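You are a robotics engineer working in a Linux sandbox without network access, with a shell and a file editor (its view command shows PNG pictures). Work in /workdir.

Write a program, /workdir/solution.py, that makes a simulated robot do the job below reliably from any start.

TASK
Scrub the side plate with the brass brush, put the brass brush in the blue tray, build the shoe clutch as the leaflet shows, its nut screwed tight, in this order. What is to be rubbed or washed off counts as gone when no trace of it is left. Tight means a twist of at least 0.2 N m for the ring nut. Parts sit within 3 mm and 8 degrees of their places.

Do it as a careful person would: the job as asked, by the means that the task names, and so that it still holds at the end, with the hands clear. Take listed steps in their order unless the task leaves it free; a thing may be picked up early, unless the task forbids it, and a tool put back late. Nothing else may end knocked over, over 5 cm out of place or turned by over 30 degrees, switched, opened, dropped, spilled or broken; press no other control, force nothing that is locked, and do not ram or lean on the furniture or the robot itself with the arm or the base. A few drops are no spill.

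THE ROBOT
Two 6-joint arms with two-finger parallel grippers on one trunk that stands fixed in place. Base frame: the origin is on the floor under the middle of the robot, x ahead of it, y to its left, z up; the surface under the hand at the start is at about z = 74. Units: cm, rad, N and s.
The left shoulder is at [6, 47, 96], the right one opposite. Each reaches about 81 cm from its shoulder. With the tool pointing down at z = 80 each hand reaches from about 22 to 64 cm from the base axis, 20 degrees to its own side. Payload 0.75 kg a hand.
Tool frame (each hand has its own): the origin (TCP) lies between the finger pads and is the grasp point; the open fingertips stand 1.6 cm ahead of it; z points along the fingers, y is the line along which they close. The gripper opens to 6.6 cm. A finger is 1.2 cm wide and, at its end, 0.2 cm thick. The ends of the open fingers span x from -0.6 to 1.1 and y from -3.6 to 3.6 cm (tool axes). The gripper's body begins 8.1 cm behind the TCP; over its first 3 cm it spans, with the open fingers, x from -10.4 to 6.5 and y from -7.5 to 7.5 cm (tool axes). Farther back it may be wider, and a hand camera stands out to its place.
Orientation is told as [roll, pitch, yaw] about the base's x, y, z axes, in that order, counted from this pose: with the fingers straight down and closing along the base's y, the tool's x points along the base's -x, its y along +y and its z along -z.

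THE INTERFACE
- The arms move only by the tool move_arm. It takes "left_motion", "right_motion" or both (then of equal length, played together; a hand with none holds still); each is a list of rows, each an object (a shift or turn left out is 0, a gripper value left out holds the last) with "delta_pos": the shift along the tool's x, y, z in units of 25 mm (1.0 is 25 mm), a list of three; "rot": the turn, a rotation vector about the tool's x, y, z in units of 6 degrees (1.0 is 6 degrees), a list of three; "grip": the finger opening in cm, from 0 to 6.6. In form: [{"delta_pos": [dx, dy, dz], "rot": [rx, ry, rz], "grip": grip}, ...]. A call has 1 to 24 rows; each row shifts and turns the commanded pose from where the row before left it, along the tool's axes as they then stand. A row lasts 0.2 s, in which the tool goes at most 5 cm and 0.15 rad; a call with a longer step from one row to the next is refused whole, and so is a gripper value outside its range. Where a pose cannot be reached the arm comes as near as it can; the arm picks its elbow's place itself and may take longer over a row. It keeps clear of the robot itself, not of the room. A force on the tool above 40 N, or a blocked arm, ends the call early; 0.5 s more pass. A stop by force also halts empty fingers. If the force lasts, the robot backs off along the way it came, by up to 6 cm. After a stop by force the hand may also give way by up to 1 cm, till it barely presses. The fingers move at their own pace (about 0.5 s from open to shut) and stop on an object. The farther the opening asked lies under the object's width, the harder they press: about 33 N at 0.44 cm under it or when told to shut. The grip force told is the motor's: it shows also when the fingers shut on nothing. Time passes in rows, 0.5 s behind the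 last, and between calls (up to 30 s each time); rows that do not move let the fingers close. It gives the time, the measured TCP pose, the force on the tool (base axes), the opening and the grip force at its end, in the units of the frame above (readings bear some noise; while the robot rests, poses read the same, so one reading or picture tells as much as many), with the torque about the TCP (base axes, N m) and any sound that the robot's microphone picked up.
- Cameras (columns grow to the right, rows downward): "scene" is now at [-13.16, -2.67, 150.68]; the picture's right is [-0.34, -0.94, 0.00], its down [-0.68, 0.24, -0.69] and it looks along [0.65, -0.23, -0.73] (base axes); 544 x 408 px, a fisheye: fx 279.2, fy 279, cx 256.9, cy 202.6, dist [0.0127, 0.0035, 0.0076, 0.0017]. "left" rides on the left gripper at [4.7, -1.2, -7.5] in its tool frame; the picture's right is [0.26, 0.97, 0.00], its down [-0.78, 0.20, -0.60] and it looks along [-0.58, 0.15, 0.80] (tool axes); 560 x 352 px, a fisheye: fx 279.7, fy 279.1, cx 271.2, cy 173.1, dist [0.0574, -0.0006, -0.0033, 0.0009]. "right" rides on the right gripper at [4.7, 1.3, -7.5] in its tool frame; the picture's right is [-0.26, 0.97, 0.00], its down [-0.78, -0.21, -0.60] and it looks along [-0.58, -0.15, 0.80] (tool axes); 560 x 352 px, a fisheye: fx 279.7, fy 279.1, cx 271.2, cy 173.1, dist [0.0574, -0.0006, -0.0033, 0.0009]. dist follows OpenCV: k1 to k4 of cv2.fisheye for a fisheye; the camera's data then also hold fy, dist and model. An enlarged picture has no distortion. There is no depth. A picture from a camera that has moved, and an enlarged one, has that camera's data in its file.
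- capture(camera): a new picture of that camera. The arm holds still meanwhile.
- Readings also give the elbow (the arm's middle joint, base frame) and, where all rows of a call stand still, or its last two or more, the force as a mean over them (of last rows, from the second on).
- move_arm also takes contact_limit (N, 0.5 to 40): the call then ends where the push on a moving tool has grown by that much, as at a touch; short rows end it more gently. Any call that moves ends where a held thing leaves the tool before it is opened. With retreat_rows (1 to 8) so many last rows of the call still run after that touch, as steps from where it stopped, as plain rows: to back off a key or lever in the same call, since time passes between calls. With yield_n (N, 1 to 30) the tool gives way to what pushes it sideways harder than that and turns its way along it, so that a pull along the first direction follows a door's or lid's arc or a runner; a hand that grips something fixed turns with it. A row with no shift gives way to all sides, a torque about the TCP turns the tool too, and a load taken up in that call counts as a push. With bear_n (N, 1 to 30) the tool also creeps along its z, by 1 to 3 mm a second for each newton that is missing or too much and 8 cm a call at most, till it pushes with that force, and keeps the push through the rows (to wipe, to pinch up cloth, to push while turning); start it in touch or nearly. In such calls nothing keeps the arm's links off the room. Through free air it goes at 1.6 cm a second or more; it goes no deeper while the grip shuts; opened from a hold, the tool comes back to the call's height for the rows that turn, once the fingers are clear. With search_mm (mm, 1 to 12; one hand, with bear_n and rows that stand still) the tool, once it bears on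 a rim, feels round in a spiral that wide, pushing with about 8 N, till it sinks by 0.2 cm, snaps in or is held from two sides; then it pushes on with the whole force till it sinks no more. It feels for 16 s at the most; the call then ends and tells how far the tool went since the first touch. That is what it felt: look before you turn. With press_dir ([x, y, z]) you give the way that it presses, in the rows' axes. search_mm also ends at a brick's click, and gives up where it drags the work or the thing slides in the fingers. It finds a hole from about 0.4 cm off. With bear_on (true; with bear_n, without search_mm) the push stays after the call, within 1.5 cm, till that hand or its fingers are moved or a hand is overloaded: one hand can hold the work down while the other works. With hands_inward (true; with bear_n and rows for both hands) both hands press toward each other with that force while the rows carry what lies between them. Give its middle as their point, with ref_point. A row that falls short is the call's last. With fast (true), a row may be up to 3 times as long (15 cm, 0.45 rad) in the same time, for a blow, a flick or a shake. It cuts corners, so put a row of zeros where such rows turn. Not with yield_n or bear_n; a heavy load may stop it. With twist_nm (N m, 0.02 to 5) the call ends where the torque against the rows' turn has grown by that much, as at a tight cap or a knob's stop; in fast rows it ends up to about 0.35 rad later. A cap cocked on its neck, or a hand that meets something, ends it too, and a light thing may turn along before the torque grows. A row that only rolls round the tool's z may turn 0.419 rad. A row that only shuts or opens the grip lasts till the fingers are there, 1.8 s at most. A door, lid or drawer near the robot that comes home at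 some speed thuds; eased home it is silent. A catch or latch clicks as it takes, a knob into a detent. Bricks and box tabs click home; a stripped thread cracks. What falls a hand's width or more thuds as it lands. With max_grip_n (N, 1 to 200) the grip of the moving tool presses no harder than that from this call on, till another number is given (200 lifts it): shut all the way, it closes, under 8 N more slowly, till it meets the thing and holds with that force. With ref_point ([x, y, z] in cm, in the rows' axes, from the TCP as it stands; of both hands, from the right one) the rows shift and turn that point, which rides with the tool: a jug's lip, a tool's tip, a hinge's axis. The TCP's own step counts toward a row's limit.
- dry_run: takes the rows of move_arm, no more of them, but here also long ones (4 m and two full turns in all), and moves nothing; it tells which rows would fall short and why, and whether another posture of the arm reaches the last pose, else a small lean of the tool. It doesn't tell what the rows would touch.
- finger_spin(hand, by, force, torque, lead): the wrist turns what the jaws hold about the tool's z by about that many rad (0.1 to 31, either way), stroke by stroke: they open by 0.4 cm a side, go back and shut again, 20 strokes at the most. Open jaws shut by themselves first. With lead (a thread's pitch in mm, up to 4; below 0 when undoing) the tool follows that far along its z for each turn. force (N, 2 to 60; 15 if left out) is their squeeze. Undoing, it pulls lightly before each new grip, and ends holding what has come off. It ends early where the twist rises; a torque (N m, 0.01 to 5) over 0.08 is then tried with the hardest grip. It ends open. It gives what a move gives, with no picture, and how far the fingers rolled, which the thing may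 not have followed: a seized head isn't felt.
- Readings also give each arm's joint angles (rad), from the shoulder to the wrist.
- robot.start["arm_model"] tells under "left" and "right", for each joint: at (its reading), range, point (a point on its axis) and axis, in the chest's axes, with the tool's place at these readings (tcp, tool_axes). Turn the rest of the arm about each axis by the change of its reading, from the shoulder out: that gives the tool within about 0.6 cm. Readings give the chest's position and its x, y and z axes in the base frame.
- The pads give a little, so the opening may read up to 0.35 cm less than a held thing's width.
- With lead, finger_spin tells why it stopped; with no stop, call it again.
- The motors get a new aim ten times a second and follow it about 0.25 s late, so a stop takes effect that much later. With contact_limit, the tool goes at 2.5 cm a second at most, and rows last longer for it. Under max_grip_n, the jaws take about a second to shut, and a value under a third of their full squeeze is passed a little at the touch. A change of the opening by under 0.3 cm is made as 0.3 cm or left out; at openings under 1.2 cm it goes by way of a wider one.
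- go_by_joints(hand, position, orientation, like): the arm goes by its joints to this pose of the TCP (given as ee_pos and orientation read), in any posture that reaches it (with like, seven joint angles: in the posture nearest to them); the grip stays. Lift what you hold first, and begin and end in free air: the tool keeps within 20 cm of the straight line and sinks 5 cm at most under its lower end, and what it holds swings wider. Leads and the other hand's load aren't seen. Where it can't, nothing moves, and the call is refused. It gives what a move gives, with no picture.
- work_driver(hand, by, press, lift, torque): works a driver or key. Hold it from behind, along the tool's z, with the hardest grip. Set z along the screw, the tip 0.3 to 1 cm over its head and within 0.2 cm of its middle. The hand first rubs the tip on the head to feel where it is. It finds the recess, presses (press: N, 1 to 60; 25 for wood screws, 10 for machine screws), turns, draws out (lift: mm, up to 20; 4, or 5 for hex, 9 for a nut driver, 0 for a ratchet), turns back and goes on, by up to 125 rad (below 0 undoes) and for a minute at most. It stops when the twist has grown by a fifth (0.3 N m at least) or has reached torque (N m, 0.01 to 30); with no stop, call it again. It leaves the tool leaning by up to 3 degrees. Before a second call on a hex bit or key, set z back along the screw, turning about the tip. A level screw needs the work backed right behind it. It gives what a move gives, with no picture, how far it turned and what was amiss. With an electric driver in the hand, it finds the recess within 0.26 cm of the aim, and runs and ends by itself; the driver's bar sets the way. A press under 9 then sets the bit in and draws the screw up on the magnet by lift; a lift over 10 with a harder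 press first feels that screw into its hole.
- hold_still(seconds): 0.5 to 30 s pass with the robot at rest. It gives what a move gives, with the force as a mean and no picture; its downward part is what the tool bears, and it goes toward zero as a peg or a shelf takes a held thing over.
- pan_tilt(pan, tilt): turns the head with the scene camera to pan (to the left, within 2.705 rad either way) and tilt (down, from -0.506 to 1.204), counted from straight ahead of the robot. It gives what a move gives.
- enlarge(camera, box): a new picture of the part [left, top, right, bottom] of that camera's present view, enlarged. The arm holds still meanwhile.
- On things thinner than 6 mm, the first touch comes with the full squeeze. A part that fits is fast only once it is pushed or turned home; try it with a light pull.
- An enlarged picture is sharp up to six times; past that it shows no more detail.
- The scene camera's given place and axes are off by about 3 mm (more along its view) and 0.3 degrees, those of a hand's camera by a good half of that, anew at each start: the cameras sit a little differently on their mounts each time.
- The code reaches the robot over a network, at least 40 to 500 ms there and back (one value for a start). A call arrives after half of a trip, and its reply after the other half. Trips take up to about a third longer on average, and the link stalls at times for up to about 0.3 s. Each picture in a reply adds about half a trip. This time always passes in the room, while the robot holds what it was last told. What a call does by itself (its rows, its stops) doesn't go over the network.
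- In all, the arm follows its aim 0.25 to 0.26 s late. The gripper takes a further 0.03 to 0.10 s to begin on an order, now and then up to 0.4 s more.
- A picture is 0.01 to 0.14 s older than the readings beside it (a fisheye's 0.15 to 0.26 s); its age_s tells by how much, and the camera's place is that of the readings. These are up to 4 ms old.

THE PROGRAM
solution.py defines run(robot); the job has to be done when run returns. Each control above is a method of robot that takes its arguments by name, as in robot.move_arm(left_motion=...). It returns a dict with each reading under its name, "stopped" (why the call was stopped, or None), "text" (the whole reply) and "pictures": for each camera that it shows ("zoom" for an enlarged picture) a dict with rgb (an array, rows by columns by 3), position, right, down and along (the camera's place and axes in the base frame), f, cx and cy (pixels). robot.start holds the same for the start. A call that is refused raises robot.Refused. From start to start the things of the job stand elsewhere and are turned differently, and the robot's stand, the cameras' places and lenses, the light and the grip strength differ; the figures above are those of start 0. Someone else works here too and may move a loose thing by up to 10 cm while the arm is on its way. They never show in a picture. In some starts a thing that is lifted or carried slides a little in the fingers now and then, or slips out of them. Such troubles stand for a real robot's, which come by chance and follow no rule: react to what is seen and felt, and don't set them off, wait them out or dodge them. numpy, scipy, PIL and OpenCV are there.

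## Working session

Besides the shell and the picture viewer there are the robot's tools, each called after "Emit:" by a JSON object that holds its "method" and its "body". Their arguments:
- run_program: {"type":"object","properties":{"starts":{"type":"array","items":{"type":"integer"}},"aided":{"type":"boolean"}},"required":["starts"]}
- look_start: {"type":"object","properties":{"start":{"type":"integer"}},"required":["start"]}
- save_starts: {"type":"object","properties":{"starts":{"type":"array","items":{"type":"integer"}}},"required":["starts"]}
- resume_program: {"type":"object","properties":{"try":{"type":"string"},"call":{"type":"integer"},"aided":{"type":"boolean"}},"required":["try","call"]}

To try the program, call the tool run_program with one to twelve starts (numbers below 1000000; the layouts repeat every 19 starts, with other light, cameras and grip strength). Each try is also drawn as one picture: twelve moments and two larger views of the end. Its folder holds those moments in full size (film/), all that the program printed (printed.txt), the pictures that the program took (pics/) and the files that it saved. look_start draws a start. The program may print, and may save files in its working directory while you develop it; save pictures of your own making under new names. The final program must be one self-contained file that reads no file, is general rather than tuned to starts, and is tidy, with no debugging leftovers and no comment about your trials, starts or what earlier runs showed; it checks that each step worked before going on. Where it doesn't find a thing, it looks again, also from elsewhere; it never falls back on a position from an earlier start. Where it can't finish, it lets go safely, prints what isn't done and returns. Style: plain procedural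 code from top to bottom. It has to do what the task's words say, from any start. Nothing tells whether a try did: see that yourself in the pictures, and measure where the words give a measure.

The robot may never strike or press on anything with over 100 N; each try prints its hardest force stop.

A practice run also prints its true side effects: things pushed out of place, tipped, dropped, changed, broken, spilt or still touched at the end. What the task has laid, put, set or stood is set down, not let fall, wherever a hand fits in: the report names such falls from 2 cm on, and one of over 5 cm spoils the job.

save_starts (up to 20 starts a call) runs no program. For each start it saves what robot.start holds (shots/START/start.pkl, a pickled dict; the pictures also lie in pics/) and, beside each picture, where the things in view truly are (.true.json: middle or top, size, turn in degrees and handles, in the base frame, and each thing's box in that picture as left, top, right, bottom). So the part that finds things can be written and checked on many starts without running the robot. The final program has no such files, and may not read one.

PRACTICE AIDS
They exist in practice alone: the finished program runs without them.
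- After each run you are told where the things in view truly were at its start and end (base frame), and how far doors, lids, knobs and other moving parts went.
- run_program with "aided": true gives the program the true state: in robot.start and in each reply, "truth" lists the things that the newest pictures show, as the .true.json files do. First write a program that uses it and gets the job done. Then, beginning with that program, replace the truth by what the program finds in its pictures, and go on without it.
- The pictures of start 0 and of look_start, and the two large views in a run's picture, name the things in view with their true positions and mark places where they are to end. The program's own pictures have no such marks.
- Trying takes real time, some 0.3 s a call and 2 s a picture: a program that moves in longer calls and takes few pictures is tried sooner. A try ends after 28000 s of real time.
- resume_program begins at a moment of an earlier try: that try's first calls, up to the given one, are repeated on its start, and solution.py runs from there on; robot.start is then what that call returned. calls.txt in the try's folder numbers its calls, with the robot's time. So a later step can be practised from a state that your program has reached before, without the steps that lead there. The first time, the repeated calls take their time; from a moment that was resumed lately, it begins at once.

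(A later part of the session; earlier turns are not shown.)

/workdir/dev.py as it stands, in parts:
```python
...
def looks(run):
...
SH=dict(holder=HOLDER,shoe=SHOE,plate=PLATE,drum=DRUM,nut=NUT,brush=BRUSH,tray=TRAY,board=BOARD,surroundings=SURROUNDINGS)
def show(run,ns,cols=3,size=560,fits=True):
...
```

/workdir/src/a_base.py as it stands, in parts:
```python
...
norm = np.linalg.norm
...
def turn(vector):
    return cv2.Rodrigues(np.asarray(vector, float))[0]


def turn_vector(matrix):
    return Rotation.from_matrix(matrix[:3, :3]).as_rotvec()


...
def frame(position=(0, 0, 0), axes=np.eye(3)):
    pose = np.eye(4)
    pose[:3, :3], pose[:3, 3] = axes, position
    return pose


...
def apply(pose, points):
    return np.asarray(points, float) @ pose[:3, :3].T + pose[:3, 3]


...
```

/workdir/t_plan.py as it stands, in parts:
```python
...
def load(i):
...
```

View /workdir/v/a.png

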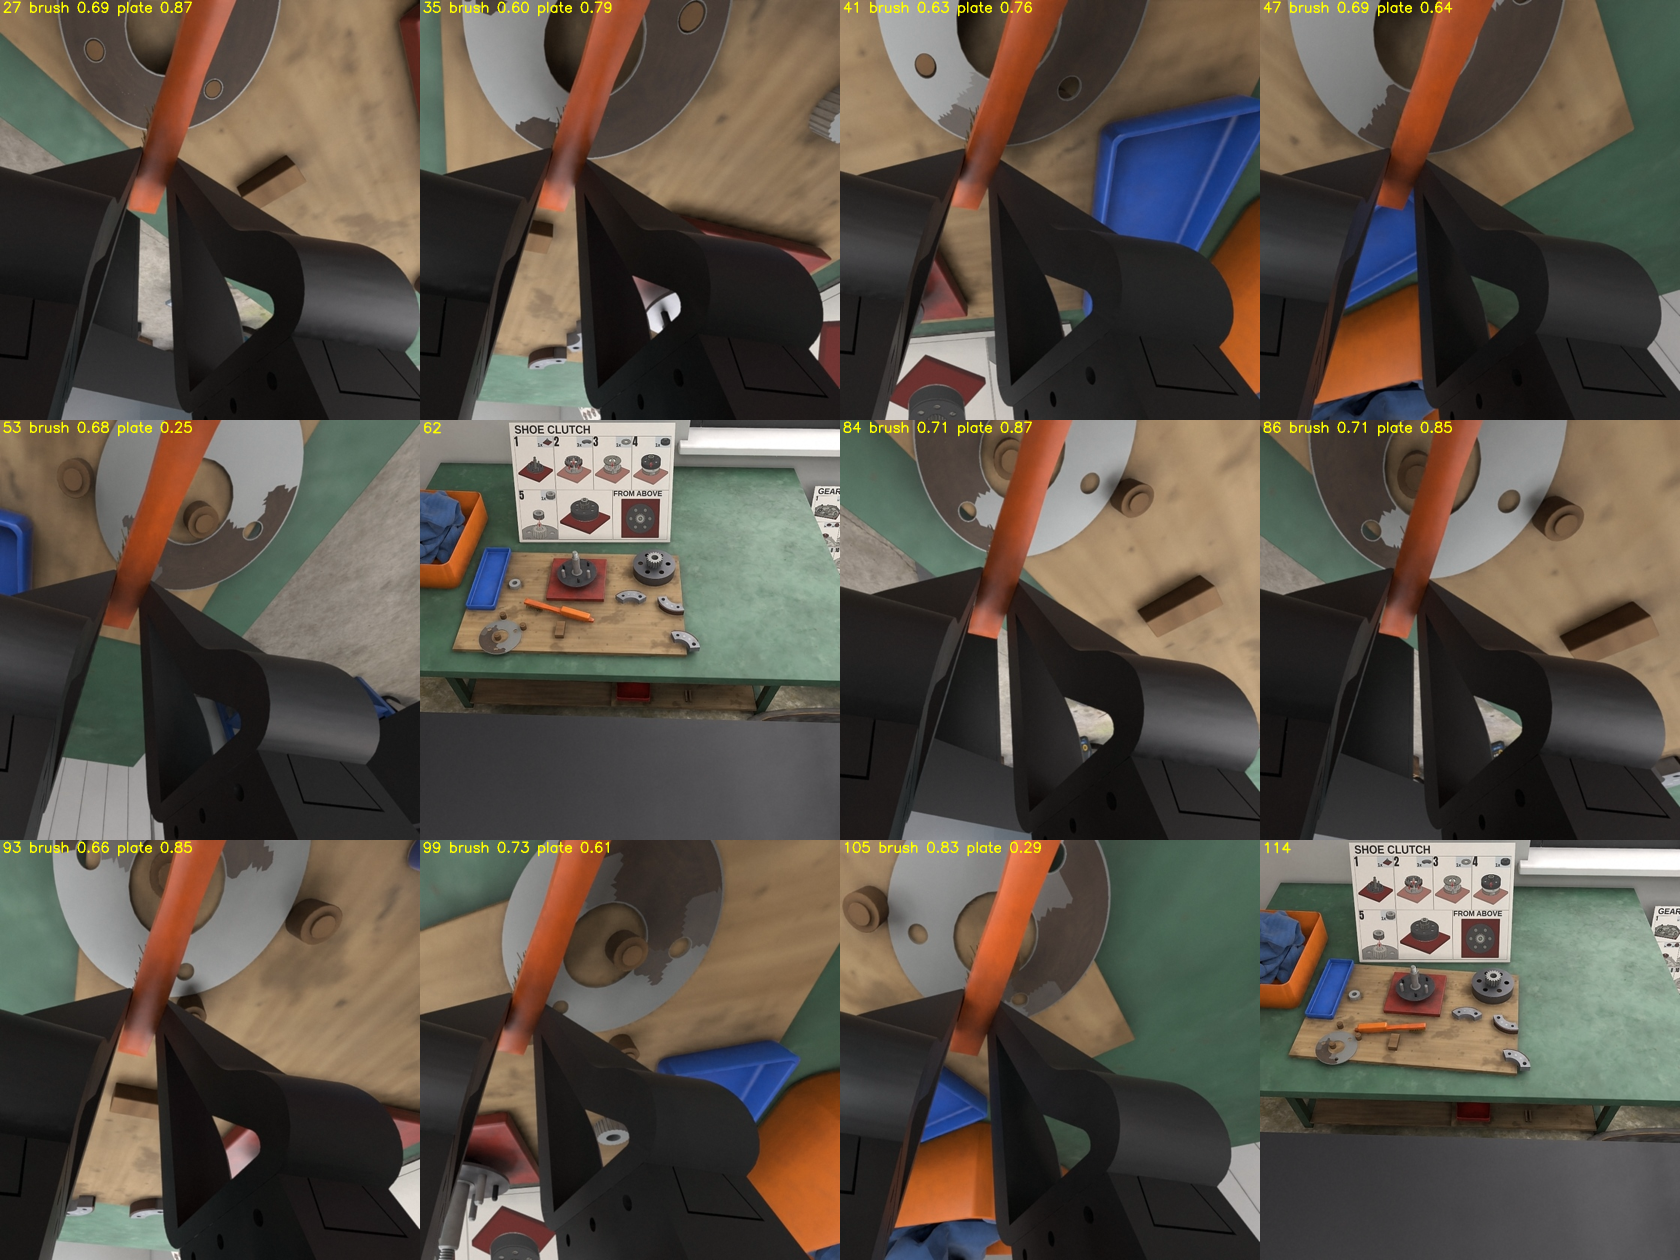

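```bash
cd /workdir && cat > t.py <<'E'
import pickle,glob,re,numpy as np
for d in sorted(glob.glob('runs/01[0-4]_*')):
    try: log=open(d+'/log.txt').read(); f=open(d+'/looks.pkl','rb')
    except: continue
    m=[int(x) for x in re.findall(r'\[(\d+) \d+\] scrub_sector',log)]
    if not m: continue
    P=[]
    while True:
        try: r=pickle.load(f)
        except EOFError: break
        if 'pic' in r:
            if r['n']>max(m)+12: break
            for t in r['truth']:
                if t['name']=='side plate' and 'centre' in t:
                    v=(tuple(t['centre']),t.get('yaw'),t.get('tilt'))
                    if not P or P[-1][1]!=v: P.append((r['n'],v))
    print(d[5:],len(m),P[0][1] if P else None,'->',P[1:4],len(P))
E
python3 t.py | cut -c1-250
```

```text
010_start1 14 ((38.0, 12.6, 76.7), -90.0, 0) -> [(34, ((38.0, 12.5, 76.7), -90.0, 0)), (46, ((38.0, 12.6, 76.7), -91.0, 0)), (52, ((38.0, 12.6, 76.7), -89.0, 0))] 8
010_start11 12 ((38.0, 12.6, 76.7), -90.0, 0) -> [(52, ((38.0, 12.5, 76.7), -90.0, 0)), (59, ((38.0, 12.6, 76.7), -90.0, 0)), (77, ((38.0, 12.6, 76.7), -89.0, 0))] 7
010_start13 12 ((38.0, 17.6, 76.7), -90.0, 0) -> [(37, ((38.0, 17.5, 76.7), -90.0, 0)), (48, ((38.1, 17.6, 76.7), -90.0, 0)), (89, ((38.0, 17.6, 76.7), -89.0, 0))] 6
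010_start14 12 ((38.0, 12.6, 76.7), -90.0, 0) -> [(78, ((38.0, 12.5, 76.7), -90.0, 0)), (84, ((38.0, 12.6, 76.7), -90.0, 0)), (96, ((38.0, 12.6, 76.7), -91.0, 0))] 8
010_start16 12 ((38.0, 17.6, 76.7), -90.0, 0) -> [(53, ((38.0, 17.5, 76.7), -90.0, 0)), (65, ((38.0, 17.6, 76.7), -90.0, 0)), (77, ((38.0, 17.6, 76.7), -89.0, 0))] 9
010_start17 12 ((43.0, 12.6, 76.7), -90.0, 0) -> [(52, ((43.0, 12.5, 76.7), -90.0, 0)), (76, ((43.0, 12.6, 76.7), -89.0, 0)), (83, ((43.1, 12.6, 76.7), -90.0, 0))] 7
010_start3 12 ((38.0, 22.6, 76.7), -90.0, 0) -> [(40, ((38.1, 22.5, 76.7), -90.0, 0)), (46, ((38.1, 22.6, 76.7), -90.0, 0)), (52, ((38.0, 22.6, 76.7), -89.0, 0))] 12
010_start4 12 ((38.0, 17.6, 76.7), -90.0, 0) -> [(55, ((38.0, 17.6, 76.7), -89.0, 0)), (67, ((38.1, 17.6, 76.7), -90.0, 0)), (73, ((38.0, 17.5, 76.7), -90.0, 0))] 11
010_start6 15 ((43.0, 7.6, 76.7), -90.0, 0) -> [(49, ((43.0, 7.5, 76.7), -90.0, 0)), (61, ((43.0, 7.6, 76.7), -90.0, 0)), (79, ((43.1, 7.6, 76.7), -90.0, 0))] 11
010_start7 16 ((38.0, 7.6, 76.7), -90.0, 0) -> [(83, ((38.0, 7.5, 76.7), -90.0, 0)), (89, ((38.1, 7.6, 76.7), -90.0, 0)), (95, ((38.0, 7.6, 76.7), -90.0, 0))] 12
010_start8 14 ((38.0, 17.6, 76.7), -90.0, 0) -> [(33, ((38.0, 17.5, 76.7), -90.0, 0)), (45, ((38.0, 17.6, 76.7), -90.0, 0)), (57, ((38.0, 17.6, 76.7), -89.0, 0))] 11
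014_start38 12 ((38.0, 17.6, 76.7), -90.0, 0) -> [(59, ((38.0, 17.5, 76.7), -90.0, 0)), (71, ((38.1, 17.6, 76.7), -90.0, 0)), (83, ((38.0, 17.6, 76.7), -89.0, 0))] 10
014_start39 12 ((38.0, 12.6, 76.7), -90.0, 0) -> [(34, ((38.0, 12.5, 76.7), -90.0, 0)), (46, ((38.1, 12.6, 76.7), -90.0, 0)), (52, ((38.0, 12.6, 76.7), -90.0, 0))] 11
014_start40 12 ((38.0, 17.6, 76.7), -90.0, 0) -> [(49, ((38.0, 17.5, 76.7), -90.0, 0)), (61, ((38.0, 17.6, 76.7), -90.0, 0)), (73, ((38.0, 17.6, 76.7), -89.0, 0))] 9
014_start41 12 ((38.0, 22.6, 76.7), -90.0, 0) -> [(43, ((38.0, 22.5, 76.7), -90.0, 0)), (49, ((38.1, 22.6, 76.7), -90.0, 0)), (55, ((38.0, 22.6, 76.7), -89.0, 0))] 9
014_start43 14 ((33.0, 12.6, 76.7), -90.0, 0) -> [(50, ((33.0, 12.5, 76.7), -90.0, 0)), (62, ((33.0, 12.6, 76.7), -90.0, 0)), (68, ((33.0, 12.6, 76.7), -89.0, 0))] 11
014_start44 14 ((43.0, 7.6, 76.7), -90.0, 0) -> [(74, ((43.0, 7.5, 76.7), -90.0, 0)), (80, ((43.1, 7.6, 76.7), -90.0, 0)), (86, ((43.0, 7.6, 76.7), -89.0, 0))] 11
014_start49 12 ((38.0, 12.6, 76.7), -90.0, 0) -> [(58, ((38.0, 12.6, 76.7), -89.0, 0)), (93, ((38.0, 12.6, 76.7), -90.0, 0)), (99, ((38.0, 12.6, 76.7), -89.0, 0))] 6
014_start52 14 ((38.0, 12.6, 76.7), -90.0, 0) -> [(59, ((38.0, 12.6, 76.7), -89.0, 0)), (65, ((38.0, 12.5, 76.7), -90.0, 0)), (100, ((38.1, 12.6, 76.7), -90.0, 0))] 5
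014_start53 35 ((43.0, 27.6, 76.7), -90.0, 0) -> [(41, ((42.5, 27.6, 76.8), -81.0, 2)), (47, ((42.5, 27.5, 76.9), -81.0, 0)), (53, ((40.4, 29.0, 75.3), -63.0, 0))] 27
014_start55 12 ((43.0, 12.6, 76.7), -90.0, 0) -> [(54, ((43.0, 12.5, 76.7), -90.0, 0)), (60, ((43.0, 12.6, 76.7), -91.0, 0)), (66, ((43.0, 12.6, 76.7), -90.0, 0))] 8
014_start56 14 ((43.0, 17.6, 76.7), -90.0, 0) -> [(49, ((43.0, 17.5, 76.7), -90.0, 0)), (61, ((42.9, 17.6, 76.7), -90.0, 0)), (79, ((43.0, 17.6, 76.7), -90.0, 0))] 10
```

```bash
cd /workdir && awk -F'[][ ]' '$2>=580 && $2<=700' runs/014_start53/log.txt | grep -E "plan_move |fit drum|FAILED STEP|take|drag|hand r" | cut -c1-170 | head -70; cat > t.py <<'E'
from dev import *
L=looks('014_start53')
ns=[n for n in L if 585<n<680 and L[n]['camera']!='scene']; print(ns)
show('014_start53',ns[:12],cols=4,size=420)
print([(t['name'][:10],t.get('centre'),t.get('yaw'),t.get('tilt')) for t in L[ns[0]]['truth'] if 'drum' in t['name']], L[ns[0]]['state']['world']['drum'][1][:3,3])
E
python3 t.py
```

```text
[587 917] plan_move drum 9.0
[587 917] plan_move drum 2.0 1
[587 917]    -> plan_move right merit 0.39 p60>p60 to [47.57 -3.84 75.2 ] yaw -0 goal True cpu2.0
[587 917]    -> plan_move right merit 0.05 p60>p60 to [47.58  1.16 75.2 ] yaw -0 goal False cpu3.7
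[587 917] take right drum
[589 926]     fit drum q0.27 d [-0.41  0.38 -1.78] r [-1.9 -0.7  0. ] 3
[589 926]     fit drum q0.40 d [ 2.57 -0.94  2.06] r [ 1.8  5.1 -0.1] 21
[589 926] take FAILED the drum is not where it was seen
[589 926] FAILED STEP fit_next_part Failed('the drum is not where it was seen')
[589 926] free_hand right
[596 933] plan_move drum 9.0
[596 933] plan_move drum 2.0 1
[596 933]    -> plan_move right merit 0.39 p60>p60 to [47.57 -6.34 75.2 ] yaw -0 goal True cpu2.0
[596 933]    -> plan_move right merit 0.05 p60>p60 to [47.58  1.16 75.2 ] yaw -0 goal False cpu3.6
[596 933] take right drum
[598 942]     fit drum q0.25 d [-0.08  0.28 -1.63] r [-1.4 -0.6  0. ] 3
[598 942]     fit drum q0.41 d [ 1.33 -1.35  2.41] r [ 1.7  4.8 -0.1] 21
[598 942] take FAILED the drum is not where it was seen
[598 942] FAILED STEP fit_next_part Failed('the drum is not where it was seen')
[598 942] free_hand right
[605 950] plan_move drum 9.0
[605 950] plan_move drum 2.0 1
[605 950]    -> plan_move right merit 0.33 p60>p60 to [45.08  1.16 75.2 ] yaw -0 goal True cpu1.9
[605 950]    -> plan_move right merit 0.01 p60>p60 to [47.58  1.16 75.2 ] yaw -0 goal False cpu3.5
[605 950] take right drum
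[607 959]     fit drum q0.26 d [-0.24  0.39 -1.78] r [ 1.  -1.3  0. ] 3
[607 959]     fit drum q0.40 d [ 1.93 -1.39  2.18] r [ 2.5  6.  -0.1] 21
[607 959] take FAILED the drum is not where it was seen
[607 959] FAILED STEP fit_next_part Failed('the drum is not where it was seen')
[607 959] free_hand right
[614 966] plan_move drum 9.0
[614 966] plan_move drum 2.0 1
[614 966]    -> plan_move right merit 0.32 p54>p54 to [47.57 -6.34 75.2 ] yaw -0 goal True cpu2.0
[614 966]    -> plan_move right merit -0.00 p54>p54 to [47.58  1.16 75.2 ] yaw -0 goal False cpu3.7
[614 966] take right drum
[616 975]     fit drum q0.23 d [-0.55  0.49 -1.59] r [-3.1 -1.2  0. ] 3
[616 975]     fit drum q0.25 d [ 1.3  -1.12  2.47] r [ 8.6 10.5 -0. ] 21
[616 975] take FAILED the drum is not where it was seen
[616 975] FAILED STEP fit_next_part Failed('the drum is not where it was seen')
[616 975] free_hand right
[623 982] plan_move drum 9.0
[623 982] plan_move drum 2.0 1
[623 982]    -> plan_move right merit 0.29 p60>p60 to [47.57 -3.84 75.2 ] yaw -0 goal True cpu2.0
[623 982]    -> plan_move right merit -0.03 p60>p60 to [47.58  1.16 75.2 ] yaw -0 goal False cpu3.6
[623 982] take right drum
[625 991]     fit drum q0.27 d [-0.46  0.38 -1.71] r [-1.8 -0.5  0. ] 3
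[625 991]     fit drum q0.37 d [ 2.62 -1.5   2.45] r [ 0.6  1.2 -0. ] 21
[625 991] take FAILED the drum is not where it was seen
[625 991] FAILED STEP fit_next_part Failed('the drum is not where it was seen')
[625 991] free_hand right
[632 998] plan_move drum 9.0
[632 998] plan_move drum 2.0 1
[632 998]    -> plan_move right merit 0.43 p60>p60 to [50.08 -1.35 75.2 ] yaw -0 goal True cpu1.8
[632 998]    -> plan_move right merit 0.08 p60>p60 to [50.08 -1.35 75.2 ] yaw -0 goal False cpu3.4
[632 998] take right drum
[634 1008]     fit drum q0.30 d [-0.79  1.82  0.63] r [-1.7 -0.6 -0.1] 3
[634 1008]     fit drum q0.85 d [-1.23  1.89  0.43] r [-8.5 -6.1  0. ] 21
[634 1008]     hand r off [-1.72  1.42 -0.16] twist [-0.3  1.8 -2.8] band [ 4. 36. 12.  8. 11.  7.]
[636 1010]     fit drum q0.77 d [ 0.07 -0.12  0.23] r [-0.3  0.2 -0. ] 1
[636 1010]     hand r off [-1.72  1.42 -0.39] twist [-0.3  1.8 -2.8] band [ 4. 36. 12.  8. 11.  7.]
[638 1012]     fit drum q0.85 d [-0.05  0.05 -0.11] r [-0.2  0.3 -0. ] 1
[638 1012]     hand r off [-1.72  1.42 -0.28] twist [-0.3  1.8 -2.8] band [ 4. 36. 12.  8. 11.  7.]
[639 1014] drag_nearer right
[642 1019]     fit drum q0.93 d [-0.03  0.03  0.02] r [-0.  -0.3  0.1] 1
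[642 1019]    -> take w 3.89 of 4.0 in hand d [ 0.05  0.03 -0.09] r [-0.  -0.3  0.1] cpu0.9
[646 1036]     fit drum q0.84 d [ 0.01  0.   -0.  ] r [-0.2  0.1 -0.1] 1
[650 1042] plan_move drum 9.0
[650 1042]    -> plan_move left merit 1.09 p60>p60 to [60.63 13.68 78.6 ] yaw 16 goal True cpu1.4
[650 1042] take left drum
[653 1051]     fit drum q0.27 d [2.67 0.25 1.33] r [ 0.1  2.  -0. ] 3
[589, 598, 607, 616, 625, 634, 636, 638, 642, 646, 653, 662, 671, 673, 675, 677]
[('clutch dru', [63.2, -5.9, 77.6], -94.0, 0)] [63.46 -5.79 75.22]
```

View /workdir/v/a.png

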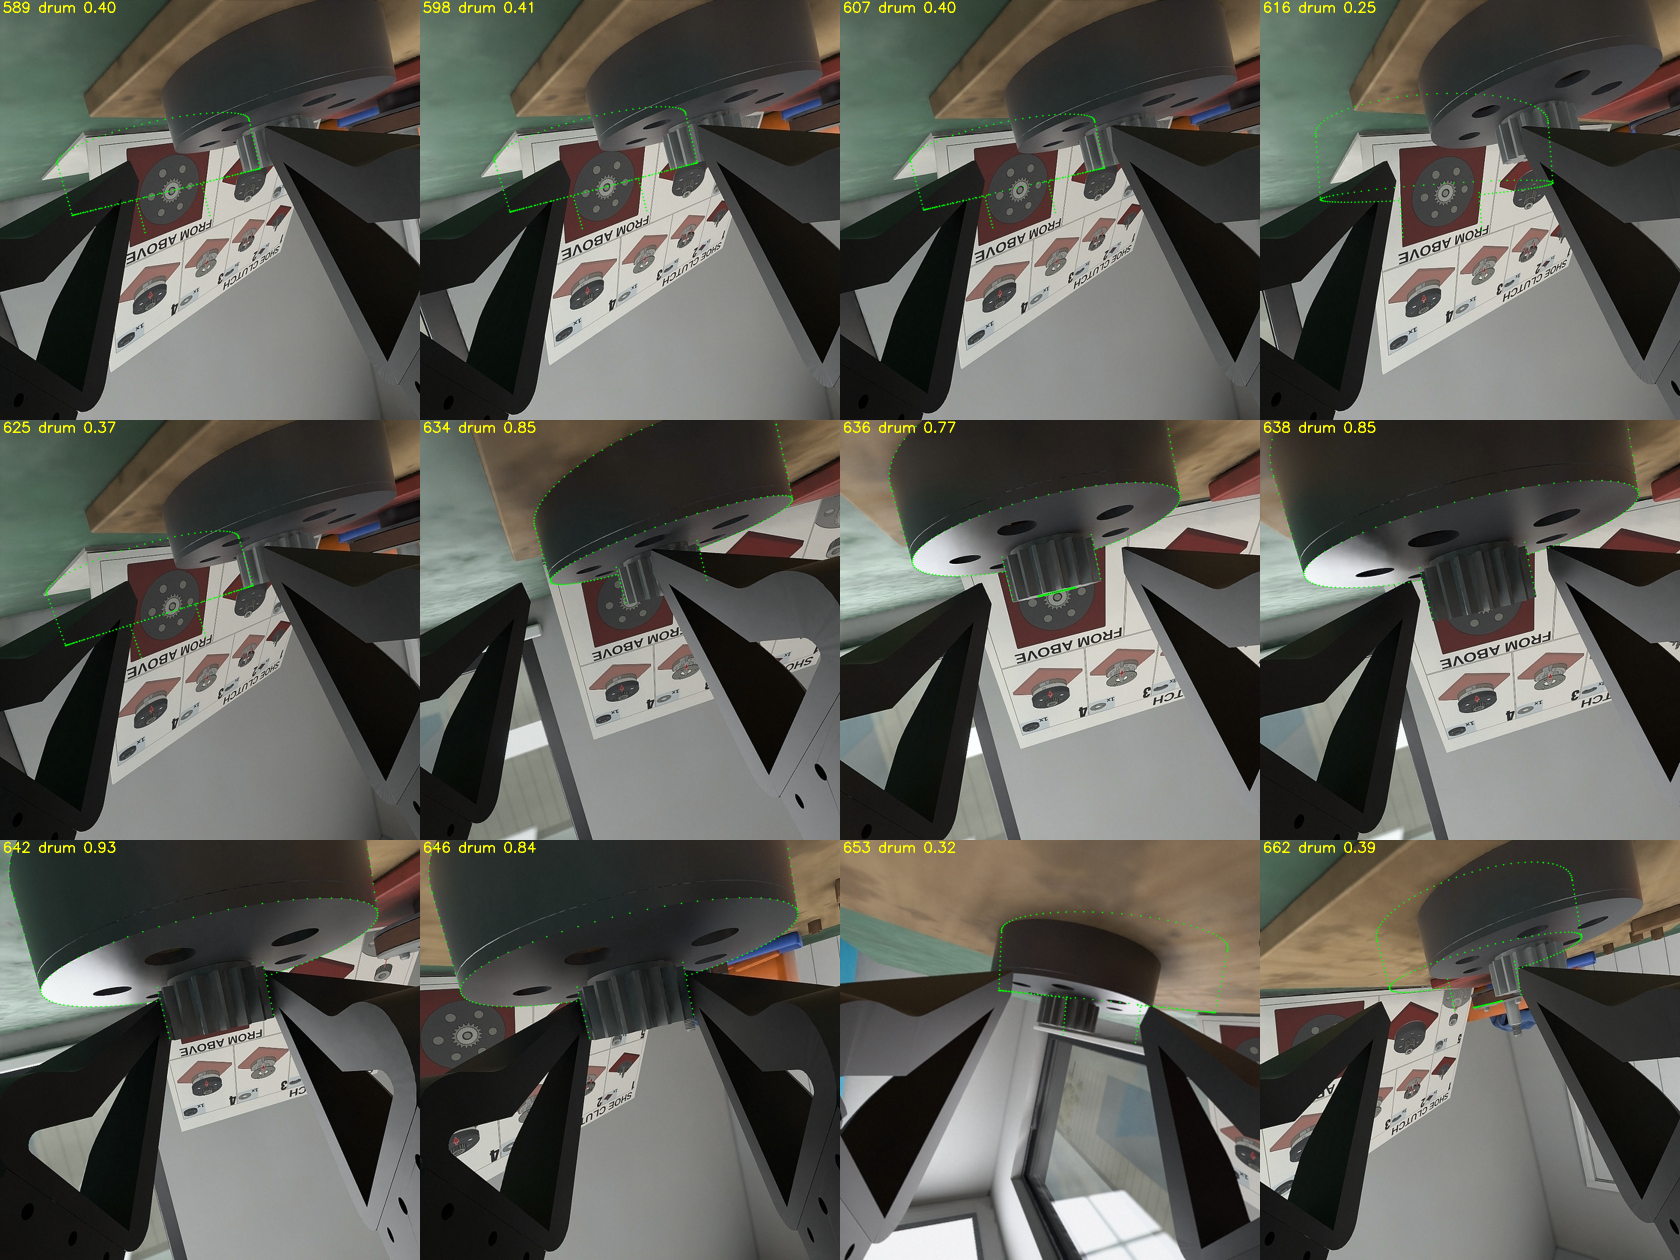

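```bash
cd /workdir && awk -F'[][ ]' '$2>=586 && $2<=700' runs/014_start53/log.txt | grep -E "move|  !|hand [lr]|survey \{" | cut -c1-230 | head -64; cat > t.py <<'E'
from dev import *
L=looks('014_start53')
for n,h in ((589,'right'),(634,'right'),(653,'left'),(662,'right')):
    a=L[n]['state']['arms'][h]; print(n,a['offset'],np.degrees(turn_vector(a['twist'])),a['calibration'],a['mount'][:3,3],a['read'][:3,3],a['sent'][:3,3],L[n]['state']['world']['drum'][1][:3,3],[(t.get('centre')) for t in L[n]['truth'] if 'drum' in t['name']])
E
python3 t.py
```

```text
[587 917]    -> survey {'board': ([53.1, 13.1, 75.2], 0), 'holder': ([60.6, 13.7, 79.2], 0), 'tray': ([62.1, 35.8, 76.1], 0), 'brush': ([62.4, 35.8, 77.1], 7), 'drum': ([63.5, -5.8, 78.0], 0), 'nut': ([59.6, 29.3, 75.8], 2)} cpu0.
[587 917] plan_move drum 9.0
[587 917] plan_move drum 2.0 1
[587 917]    -> plan_move right merit 0.39 p60>p60 to [47.57 -3.84 75.2 ] yaw -0 goal True cpu2.0
[587 917]    -> plan_move right merit 0.05 p60>p60 to [47.58  1.16 75.2 ] yaw -0 goal False cpu3.7
[588 926]   move r 15 to [60.64 -9.51 81.99] by [ 32.94  34.18 -16.74] err [-0.11 -0.24 -2.03] dq -2* 37* -15* -19 -5* 13 F [-10.  -6.   6.] w5.48 e1.10 s6 tz0.29 g0.1 
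[589 926] free_hand left
[589 926] free_hand right
[591 930]   move r 3 to [ 58.83 -12.13  82.35] by [-1.8  -2.38  2.32] err [ 0.08 -0.04  0.45] dq -3* -7* 2* 7 7* -8 F [12.  6. -8.] w6.27 e1.27 s3 tz-0.18 g0.1 
[592 933]   move r 14 to [ 28. -44.  98.] by [-30.91 -31.83  15.21] err [-0.47  0.23  0.32] dq -1 -35 17 15* -4 -15* F [8. 1. 0.] w6.27 e2.06 s-30 tz-0.04 g0.1 
[596 933]    -> survey {'board': ([53.1, 13.1, 75.2], 0), 'holder': ([60.6, 13.7, 79.2], 0), 'tray': ([62.1, 35.8, 76.1], 0), 'brush': ([62.4, 35.8, 77.1], 7), 'drum': ([63.5, -5.8, 78.0], 0), 'nut': ([59.6, 29.3, 75.8], 2)} cpu0.
[596 933] plan_move drum 9.0
[596 933] plan_move drum 2.0 1
[596 933]    -> plan_move right merit 0.39 p60>p60 to [47.57 -6.34 75.2 ] yaw -0 goal True cpu2.0
[596 933]    -> plan_move right merit 0.05 p60>p60 to [47.58  1.16 75.2 ] yaw -0 goal False cpu3.6
[597 942]   move r 15 to [60.44 -9.34 81.99] by [ 32.91  34.43 -16.34] err [-0.36 -0.06 -1.74] dq -0* 30* -3* 11* 9* -15* F [-9. -5.  5.] w5.48 e1.15 s6 tz0.30 g0.0 
[598 942] free_hand left
[598 942] free_hand right
[600 946]   move r 3 to [ 58.2  -11.7   82.54] by [-1.92 -2.31  2.3 ] err [0.05 0.08 0.53] dq 0* -8* 3* 9 4* -7 F [12.  7. -8.] w6.27 e1.32 s3 tz-0.13 g0.0 
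[601 950]   move r 15 to [ 28. -44.  98.] by [-30.25 -32.38  14.93] err [ 0.03 -0.12  0.71] dq -1 -29 -1 -5* -3 13* F [7. 2. 1.] w6.27 e2.04 s-30 tz-0.04 g0.0 
[605 950]    -> survey {'board': ([53.1, 13.1, 75.2], 0), 'holder': ([60.6, 13.7, 79.2], 0), 'tray': ([62.1, 35.8, 76.1], 0), 'brush': ([62.4, 35.9, 77.1], 7), 'drum': ([63.5, -5.8, 78.0], 0), 'nut': ([59.6, 29.3, 75.8], 2)} cpu0.
[605 950] plan_move drum 9.0
[605 950] plan_move drum 2.0 1
[605 950]    -> plan_move right merit 0.33 p60>p60 to [45.08  1.16 75.2 ] yaw -0 goal True cpu1.9
[605 950]    -> plan_move right merit 0.01 p60>p60 to [47.58  1.16 75.2 ] yaw -0 goal False cpu3.5
[606 959]   move r 15 to [60.51 -9.41 81.99] by [ 32.48  34.71 -16.73] err [-0.34 -0.28 -1.93] dq -3* 30* -4* -17* 5* 8* F [-9. -6.  6.] w5.48 e1.14 s6 tz0.30 g0.0 
[607 959] free_hand left
[607 959] free_hand right
[609 962]   move r 3 to [ 58.45 -11.91  82.47] by [-1.87 -2.33  2.32] err [0.12 0.3  0.42] dq 4* -2* -5* 18 -0* -15 F [12.  7. -8.] w6.27 e1.30 s3 tz-0.13 g0.0 
[610 966]   move r 15 to [ 28. -44.  98.] by [-30.57 -32.39  15.12] err [-0.1   0.41  0.47] dq 10 -29 7 9* -9 1* F [ 7.  1. -0.] w6.27 e2.05 s-30 tz-0.01 g0.1 
[614 966]    -> survey {'board': ([53.1, 13.1, 75.2], 0), 'holder': ([60.6, 13.7, 79.2], 0), 'tray': ([62.1, 35.8, 76.1], 0), 'brush': ([62.4, 35.8, 77.1], 7), 'drum': ([63.5, -5.8, 78.0], 0), 'nut': ([59.6, 29.3, 75.8], 2)} cpu0.
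[614 966] plan_move drum 9.0
[614 966] plan_move drum 2.0 1
[614 966]    -> plan_move right merit 0.32 p54>p54 to [47.57 -6.34 75.2 ] yaw -0 goal True cpu2.0
[614 966]    -> plan_move right merit -0.00 p54>p54 to [47.58  1.16 75.2 ] yaw -0 goal False cpu3.7
[615 975]   move r 14 to [60.45 -8.9  82.52] by [ 32.55  34.69 -15.95] err [-0.03 -0.4  -1.79] dq -6* 31* -8* 0* 3* -12* F [-8. -5.  6.] w5.48 e1.11 s6 tz0.25 g0.1 
[616 975] free_hand left
[616 975] free_hand right
[618 978]   move r 3 to [ 58.52 -11.31  83.35] by [-1.93 -2.01  2.62] err [-0.07  0.22  0.63] dq 2* -11* 3* 9 5* -7 F [12.  7. -8.] w6.27 e1.27 s4 tz-0.19 g0.0 
[619 982]   move r 14 to [ 28. -44.  98.] by [-30.45 -32.91  14.03] err [-0.38  0.16  0.41] dq 7 -36 15 1* -6 10* F [8. 1. 0.] w6.27 e2.05 s-30 tz-0.01 g0.1 
[623 982]    -> survey {'board': ([53.1, 13.1, 75.2], 0), 'holder': ([60.6, 13.7, 79.2], 0), 'tray': ([62.1, 35.8, 76.1], 0), 'brush': ([62.4, 35.8, 77.1], 7), 'drum': ([63.5, -5.8, 78.0], 0), 'nut': ([59.6, 29.3, 75.8], 2)} cpu0.
[623 982] plan_move drum 9.0
[623 982] plan_move drum 2.0 1
[623 982]    -> plan_move right merit 0.29 p60>p60 to [47.57 -3.84 75.2 ] yaw -0 goal True cpu2.0
[623 982]    -> plan_move right merit -0.03 p60>p60 to [47.58  1.16 75.2 ] yaw -0 goal False cpu3.6
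[624 991]   move r 15 to [60.59 -9.47 81.99] by [ 32.97  34.37 -16.42] err [-0.07 -0.42 -1.84] dq -8* 34* -6* 16* 11* -29* F [-8. -5.  6.] w5.48 e1.12 s6 tz0.29 g0.0 
[625 991] free_hand left
[625 991] free_hand right
[627 994]   move r 3 to [ 58.77 -12.23  82.55] by [-1.83 -2.39  2.28] err [0.25 0.19 0.73] dq 1* -7* -9* -8 -1* 14 F [13.  6. -7.] w6.27 e1.28 s3 tz-0.13 g0.1 
[628 998]   move r 14 to [ 28. -44.  98.] by [-31.02 -31.96  14.73] err [-0.01 -0.04  0.76] dq 11 -36 3 -16* -8 33* F [7. 1. 1.] w6.27 e2.04 s-30 tz0.00 g0.0 
[632 998]    -> survey {'board': ([53.1, 13.1, 75.2], 0), 'holder': ([60.6, 13.7, 79.2], 0), 'tray': ([62.1, 35.8, 76.1], 0), 'brush': ([62.4, 35.8, 77.1], 7), 'drum': ([63.5, -5.8, 78.0], 0), 'nut': ([59.6, 29.3, 75.8], 2)} cpu0.
[632 998] plan_move drum 9.0
[632 998] plan_move drum 2.0 1
[632 998]    -> plan_move right merit 0.43 p60>p60 to [50.08 -1.35 75.2 ] yaw -0 goal True cpu1.8
[632 998]    -> plan_move right merit 0.08 p60>p60 to [50.08 -1.35 75.2 ] yaw -0 goal False cpu3.4
[633 1008]   move r 20 to [59.   -7.18 81.99] by [ 31.01  36.86 -16.78] err [ 0.47 -0.98 -1.82] dq -10* 38* -16* 26 19 -36 F [-6. -6.  7.] w5.48 e1.17 s6 tz0.16 g0.0 
[634 1008]     hand r off [-1.72  1.42 -0.16] twist [-0.3  1.8 -2.8] band [ 4. 36. 12.  8. 11.  7.]
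[635 1010]   move r 3 to [59.59 -4.47 80.81] by [0.12 3.69 1.07] err [-0.02 -0.11 -0.06] dq -3 -3 8 -15* -6 14* F [-8. -8.  6.] w5.48 e1.03 s8 tz0.32 g0.1 
[636 1010]     hand r off [-1.72  1.42 -0.39] twist [-0.3  1.8 -2.8] band [ 4. 36. 12.  8. 11.  7.]
[637 1012]   move r 2 to [61.52 -4.1  79.73] by [ 1.95  0.48 -0.79] err [ 0.03  0.08 -0.1 ] dq 0* 5 -3 -19 -0* 22 F [-10.  -8.   7.] w5.48 e0.89 s10 tz-0.24 g0.1 
[638 1012]     hand r off [-1.72  1.42 -0.28] twist [-0.3  1.8 -2.8] band [ 4. 36. 12.  8. 11.  7.]
[640 1016]   move r 7 to [51.83 -6.22 79.74] by [-9.76 -2.19  0.  ] err [ 0.51 -0.37  0.23] dq -9* 0* -4* -4* 5* 13* F [ 11.   8. -10.] w3.89 e1.42 s2 tz0.04 g33.0 
[641 1019]   move r 8 to [52.34 -6.59 83.97] by [0. 0. 4.] err [-0.73  0.31 -1.17] dq 13 17 6 -4* 6* 16* F [ 10.  11. -17.] w3.89 e1.45 s1 tz-0.12 g32.5 
[645 1036]   move r 24 to [49.76 -1.94 82.22] by [-1.85  4.34 -0.58] err [ 0.21 -0.25  0.09] dq 0 -7* 2* -3 -22 -18 F [-8. -7.  2.] w3.89 e1.37 s2 tz0.27 g33.3 
589 [-1.72  1.42  0.26] [-0.29  1.77 -2.84] 0.8247370327145275 [ 4.67  1.14 -7.84] [ 62.25 -11.17  79.7 ] [ 62.26 -10.82  80.4 ] [63.46 -5.79 75.22] [[63.2, -5.9, 77.6]]
634 [-1.72  1.42  0.26] [-0.29  1.77 -2.84] 0.8247370327145275 [ 4.67  1.14 -7.84] [61.19 -9.58 79.9 ] [61.19 -9.09 80.69] [63.47 -5.78 75.21] [[63.2, -5.9, 77.6]]
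653 [ 0.06 -0.31  0.3 ] [-1.26 -1.02  0.13] 0.9084768273373428 [ 4.61 -1.26 -7.44] [49.44  3.23 80.64] [48.85  3.03 80.63] [50.08 -1.35 75.2 ] [[52.4, -4.0, 77.6]]
662 [-1.72  1.42 -0.28] [-0.29  1.77 -2.84] 0.8247370327145275 [ 4.67  1.14 -7.84] [52.73 -9.93 80.73] [52.73 -9.4  81.48] [52.63 -3.85 75.25] [[52.4, -4.0, 77.6]]
```

```bash
cd /workdir && cat > t.py <<'E'
from dev import *
import re,os
rows=[]
for d in sorted(glob.glob('runs/01[0-4]_*')):
    if not os.path.exists(d+'/looks.pkl'): continue
    log=open(d+'/log.txt').read()
    takes=[(int(n),h,nm) for n,h,nm in re.findall(r'\[(\d+) \d+\] take (left|right) (\w+ ?\d?)\n',log)]
    L={}; f=open(d+'/looks.pkl','rb')
    while True:
        try: r=pickle.load(f)
        except EOFError: break
        if 'pic' in r: r['fits']=[]; r['pic'].pop('jpg'); r['pic'].pop('mask',0); L[r['n']]=r
        elif r['fit'] in L: L[r['fit']]['fits'].append(r)
    for n,h,nm in takes:
        ks=[k for k in L if k>n and L[k]['camera']==h]
        if not ks or min(ks)>n+5: continue
        r=L[min(ks)]; F=[x for x in r['fits'] if x['q']>0.6]
        if not F or nm not in r['state']['world']: continue
        x=max(F,key=lambda x:x['q']); a=r['state']['arms'][h]; t,p=r['state']['world'][nm]; mid=SH[t]['middle']
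        if norm(a['offset'])==0: continue
        out=[]
        for ko,kt in ((1,1),(0.5,1),(0,1),(0.5,0.5),(0,0)):
            T=frame(a['read'][:3,3]+ko*a['offset'],turn(kt*turn_vector(a['twist']))@a['read'][:3,:3])
            seen=T@a['mount']@x['pose']; out+= [norm(apply(seen,mid)-apply(p,mid))]
        rows.append(out+[norm(a['offset'])])
R=np.array(rows); print(len(R)); print('mean',R.mean(0)); print('p90',np.percentile(R,90,axis=0)); print('max',R.max(0))
print(R[R[:,5]>1.3])
E
python3 t.py
```

```text
428
mean [0.93 0.9  1.03 0.91 1.06 0.78]
p90 [1.73 1.55 1.77 1.57 1.79 1.38]
max [3.47 3.29 3.4  3.29 3.58 2.57]
[[0.58 0.55 1.13 0.58 1.11 1.42]
 [1.71 1.84 2.19 1.57 1.49 1.37]
 [1.76 1.55 1.67 1.5  1.63 1.46]
 [1.27 1.12 1.79 1.05 1.74 2.14]
 [1.05 1.38 1.89 1.38 1.88 1.31]
 [1.89 1.7  1.93 1.69 1.89 1.74]
 [1.11 1.39 1.87 1.38 1.85 1.31]
 [0.86 1.21 2.06 1.28 2.19 2.02]
 [0.91 1.35 2.18 1.41 2.3  1.96]
 [0.84 1.74 2.69 1.67 2.59 1.94]
 [0.37 1.54 2.72 1.49 2.64 2.37]
 [0.83 1.15 1.86 1.14 1.83 1.73]
 [2.21 1.89 1.86 2.11 2.2  1.54]
 [0.82 1.44 2.19 1.68 2.62 1.63]
 [1.08 1.5  2.16 1.71 2.59 1.64]
 [0.53 0.98 1.59 0.81 1.18 1.34]
 [1.92 1.26 0.86 1.31 1.23 1.58]
 [2.02 1.33 1.01 1.36 1.45 1.76]
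 [1.28 0.86 1.12 1.04 1.27 1.67]
 [0.69 1.17 1.94 1.23 1.95 1.74]
 [0.49 0.68 1.44 0.69 1.46 1.67]
 [1.38 1.16 1.5  1.29 1.63 1.71]
 [1.09 0.69 1.22 0.88 1.39 1.85]
 [1.99 2.2  2.73 2.29 2.85 1.84]
 [0.84 1.69 2.64 1.76 2.81 1.97]
 [0.74 1.65 2.6  1.73 2.78 1.94]
 [1.69 2.51 3.4  2.56 3.58 1.94]
 [1.56 2.39 3.37 2.42 3.51 2.15]
 [1.57 2.39 3.38 2.42 3.52 2.19]
 [0.6  1.03 2.04 0.91 1.93 2.19]
 [0.58 1.09 2.04 0.98 1.92 2.07]
 [0.56 1.12 2.09 1.01 1.95 2.08]
 [0.89 0.28 0.62 0.46 0.85 1.42]
 [1.36 0.89 0.78 0.82 0.61 1.31]
 [1.15 0.54 0.4  0.65 0.29 1.35]
 [3.47 2.54 1.7  2.51 1.62 2.01]
 [0.56 0.61 1.26 0.61 1.26 1.52]
 [0.74 0.43 1.03 0.62 1.19 1.57]
 [0.63 0.4  0.97 0.43 0.98 1.42]
 [2.11 1.68 1.64 1.79 1.71 1.73]
 [0.71 0.86 1.65 0.86 1.67 1.87]
 [0.76 0.93 1.71 0.93 1.72 1.88]
 [2.1  1.65 1.67 1.74 1.7  1.89]
 [2.01 1.72 1.67 1.82 1.75 1.35]
 [1.94 1.62 1.56 1.76 1.69 1.34]
 [0.34 0.94 1.61 0.95 1.63 1.36]
 [2.61 1.76 1.02 1.9  1.27 1.83]
 [0.33 0.59 1.23 0.52 1.06 1.36]
 [0.82 0.54 0.9  0.69 0.98 1.35]
 [1.5  0.78 1.18 0.88 1.29 2.2 ]
 [1.27 0.6  0.92 0.55 0.78 1.86]
 [1.08 0.88 1.11 0.95 1.31 1.3 ]
 [2.24 1.14 0.93 1.13 1.06 2.57]
 [2.29 1.27 0.7  1.38 0.75 2.25]
 [0.6  0.68 1.57 0.8  1.81 1.95]]
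```

```bash
cd /workdir && awk -F'[][ ]' '($2>=246 && $2<=292) || ($2>=325 && $2<=342)|| ($2>=368 && $2<=382)' runs/014_start49/log.txt | grep -E "plan_move |fit |FAILED STEP|take|hand [lr]|approach" | cut -c1-170 | head -90
```

```text
[246 414]     hand l off [0. 0. 0.] twist [0. 0. 0.] band [ 6. 35. 14.  8. 10.  9.]
[251 414] plan_move plate 0.5
[251 414]    -> plan_move left merit 1.10 p29>p28 to [53.33 -1.47 86.  ] yaw 0 goal True cpu1.0
[251 414] take left plate
[253 421]     fit plate q0.83 d [ 0.38 -1.96  0.46] r [ 3.1 -2.1 -7.6] 3
[253 421]     hand l off [ 0.    0.   -0.46] twist [0. 0. 0.] band [ 6. 35. 14.  8. 10.  9.]
[255 423]     fit plate q0.82 d [0.07 0.01 0.03] r [ 0.1 -0.2  0.2] 1
[255 423]     hand l off [ 0.    0.   -0.49] twist [0. 0. 0.] band [ 6. 35. 14.  8. 10. 10.]
[257 425]     fit plate q0.83 d [-0.14 -0.02 -0.12] r [ 0.   0.1 -0.1] 1
[257 425]     hand l off [ 0.    0.   -0.37] twist [0. 0. 0.] band [ 6. 35. 14.  8. 10. 10.]
[259 427]     fit plate q0.83 d [-0.03 -0.04  0.01] r [-0.1 -0.  -0.1] 1
[259 427]     hand l off [ 0.    0.   -0.38] twist [0. 0. 0.] band [ 6. 35. 14.  8. 10. 10.]
[262 430]     fit plate q0.79 d [-0.03 -0.   -0.03] r [ 0.1  0.  -0.2] 1
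[262 430]    -> take w 2.92 of 3.1 in hand d [-0.03 -0.    0.01] r [ 0.1  0.  -0.2] cpu0.5
[262 430] approach_holder left
[264 434]     fit plate q0.77 d [ 0.03 -0.    0.14] r [-1.7 -4.2  0.6] 1
[264 434]     fit holder q0.31 d [-0.03 -0.99  0.31] r [ 0.6 -0.5 -4.2] 3
[264 434]     fit holder q0.34 d [ 0.06 -0.98  0.14] r [ 7.9 -2.  -3.4] 21
[264 434] approach_holder FAILED the holder is not where it was seen
[264 434] FAILED STEP fit_next_part Failed('the holder is not where it was seen')
[264 434] free_hand left
[267 443]     fit plate q0.88 d [0.01 0.01 0.07] r [-1.4 -2.6  0.1] 1
[272 451] free_hand right
[278 454] plan_move plate 0.5
[278 454]    -> plan_move left merit 1.02 p28f>p28f to [53.32 -1.47 86.  ] yaw 0 goal True cpu1.0
[278 454] take left plate
[280 463]     fit plate q0.92 d [-0.87 -0.14 -0.18] r [ 3.4 -2.4 -8.4] 3
[280 463]     hand l off [0.   0.   0.92] twist [0. 0. 0.] band [ 5. 34. 12.  7.  8.  7.]
[282 465]     fit plate q0.91 d [ 0.1  -0.24  0.2 ] r [-0.1  0.2 -0.1] 1
[282 465]     hand l off [0.   0.   0.72] twist [0. 0. 0.] band [ 5. 34. 12.  6.  8.  9.]
[284 466]     fit plate q0.93 d [ 0.09 -0.07  0.03] r [-0.1 -0.2 -0.1] 1
[284 466]     hand l off [0.  0.  0.7] twist [0. 0. 0.] band [ 5. 34. 12.  6.  8.  9.]
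[287 470]     fit plate q0.91 d [0.17 0.04 0.07] r [ 1.1  0.8 -1.9] 1
[287 470]    -> take w 2.92 of 3.1 in hand d [ 0.01  0.03 -0.05] r [ 1.1  0.8 -1.9] cpu0.4
[287 470] approach_holder left
[290 481]     fit plate q0.85 d [ 0.   -0.    0.03] r [0.3 0.6 0.1] 1
[290 481]     fit holder q0.25 d [-0.2  -0.64  0.43] r [ 5.2 -2.7 -1. ] 3
[290 481]     fit holder q0.28 d [-0.11 -0.66  0.14] r [ 5.6 -0.5 -1.6] 21
[290 481] approach_holder FAILED the holder is not where it was seen
[290 481] FAILED STEP fit_next_part Failed('the holder is not where it was seen')
[290 481] free_hand left
[325 539]     fit plate q0.69 d [ 0. -0. -0.] r [ 0.  -0.   0.1] 1
[325 539]     fit holder q0.57 d [-0.06 -0.05  0.04] r [-0.  -0.1 -0.2] 1
[325 539]     fit holder q0.57 d [-0.06 -0.05  0.04] r [-0.  -0.1 -0.2] 21
[325 539]     hand l off [ 0.34  1.34 -0.13] twist [-4.5  4.6  4.8] band [ 5. 32. 17.  6. 12. 11.]
[327 542]     fit plate q0.71 d [ 0. -0.  0.] r [-1.3  0.1 -2.8] 1
[327 542]     fit holder q0.58 d [ 0.09 -0.03 -0.1 ] r [-0.  -0.5 -0.4] 1
[327 542]     fit holder q0.58 d [-0.07  0.01  0.03] r [-0.1 -0.5 -0.3] 21
[327 542]     hand l off [ 0.3   1.35 -0.01] twist [-4.4  5.1  5.2] band [ 5. 32. 17.  6. 12. 11.]
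[327 542]     misfit z6.57 [-0.3   0.29 -0.1 ] [-0.48 -0.03 -0.07] [-0.12 -0.02 -0.06] r [-0.1  0.4  3.4]
[329 546]     fit plate q0.69 d [-0.  0.  0.] r [-0.6 -0.  -1.2] 1
[329 546]     fit holder q0.56 d [-0.07 -0.02  0.01] r [-0.2  0.   0.1] 1
[329 546]     fit holder q0.57 d [-0.07 -0.02  0.01] r [-0.2  0.   0.1] 21
[329 546]     hand l off [ 0.36  1.36 -0.02] twist [-4.3  5.1  5.1] band [ 5. 32. 17.  6. 12. 11.]
[329 546]     misfit z6.57 [0.17 0.01 0.02] [ 0.11 -0.1  -0.05] [ 0.24 -0.1  -0.01] r [-0.4 -0.5  1.2]
[331 549]     fit plate q0.71 d [-0.  0. -0.] r [-0.2 -0.1 -0.4] 1
[331 549]     fit holder q0.56 d [ 0.03  0.   -0.07] r [ 0.3 -0.  -0.5] 1
[331 549]     fit holder q0.57 d [ 0.02  0.   -0.06] r [ 0.3  0.  -0.4] 21
[331 549]     hand l off [0.35 1.35 0.05] twist [-4.6  5.1  5.5] band [ 5. 32. 17.  6. 12. 11.]
[331 549]     misfit z6.57 [-0.02  0.16 -0.2 ] [-0.06  0.08 -0.2 ] [ 0.03  0.08 -0.17] r [-0.2  0.1  0.9]
[333 553]     fit plate q0.69 d [-0.  0.  0.] r [-0.  -0.1 -0. ] 1
[333 553]     fit holder q0.55 d [-0.01 -0.02  0.21] r [-0.3 -0.2  0.3] 1
[333 553]     fit holder q0.55 d [ 0.14 -0.08  0.08] r [-0.3 -0.2  0.3] 21
[333 553]     hand l off [ 0.36  1.37 -0.16] twist [-4.2  5.3  5.2] band [ 5. 32. 17.  6. 12. 11.]
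[333 553]     misfit z6.57 [ 0.04 -0.12  0.15] [ 0.06 -0.1   0.14] [ 0.03 -0.1   0.12] r [ 0.1 -0.2 -0.2]
[335 556]     fit plate q0.70 d [-0.  0.  0.] r [-0.1 -0.1 -0.2] 1
[335 556]     fit holder q0.57 d [-0.02  0.03 -0.17] r [-0.   0.2 -0. ] 1
[335 556]     fit holder q0.57 d [-0.02  0.03 -0.17] r [-0.   0.2 -0. ] 21
[335 556]     hand l off [ 0.37  1.34 -0.  ] twist [-4.2  5.1  5.2] band [ 5. 32. 17.  6. 12. 11.]
[335 556]     misfit z6.57 [ 0.11 -0.04  0.  ] [ 0.1  -0.04  0.01] [ 0.1  -0.04  0.03] r [-0.2  0.2 -0. ]
[337 559]     fit plate q0.70 d [-0.01  0.   -0.01] r [ 0.4 -1.4  0.7] 1
[337 559]     fit holder q0.53 d [ 0.08 -0.01 -0.09] r [ 0.4 -0.6 -0.2] 1
[337 559]     fit holder q0.53 d [-0.07  0.05  0.02] r [ 0.7 -0.6 -0.4] 21
[337 559]     hand l off [0.33 1.36 0.15] twist [-4.9  5.7  5.6] band [ 5. 32. 17.  6. 12. 11.]
[337 559]     misfit z5.67 [ 0.05 -0.14  0.61] [ 0.07 -0.12  0.47] [ 0.03 -0.14  0.71] r [-2.2 -0.1 -0.4]
[339 562]     fit plate q0.38 d [ 0.06 -0.09  0.07] r [ 0.3 -2.9  5.1] 1
[339 562]     fit plate q0.87 d [-0.09  0.01 -0.07] r [ 3.8  2.6 12.6] 27
[339 562]     fit holder q0.59 d [0.04 0.01 0.06] r [-0.2  0.1 -0. ] 1
[339 562]     fit holder q0.59 d [0.04 0.01 0.06] r [-0.2  0.1 -0. ] 21
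[339 562]     hand l off [0.29 1.34 0.07] twist [-4.7  5.5  5.6] band [ 5. 32. 17.  6. 12. 11.]
[339 562]     misfit z5.67 [-0.14 -1.    0.76] [0.76 0.12 0.33] [-0.65  0.25  0.59] r [ -2.8  -3.  -13.7]
[340 565] FAILED STEP fit_next_part Failed('the plate lies so in the hand that its place is out of reach')
[340 565] free_hand left
[369 607] plan_move plate 0.5
[369 607]    -> plan_move right merit 0.93 p29f>p28f to [53.33 -1.47 86.  ] yaw -0 goal True cpu1.0
[369 607] take right plate
[372 619]     fit plate q0.87 d [-0.24  0.52 -0.03] r [0.9 1.4 0.7] 3
[372 619]     hand r off [ 0.33  0.11 -0.38] twist [ 1.   2.4 -0.8] band [ 4. 29. 15.  9.  8.  9.]
[374 621]     fit plate q0.88 d [ 0.1  -0.1  -0.01] r [-0.1 -0.1 -0.2] 1
[374 621]     hand r off [ 0.33  0.11 -0.37] twist [ 1.   2.4 -0.8] band [ 4. 29. 15.  9.  8.  9.]
```

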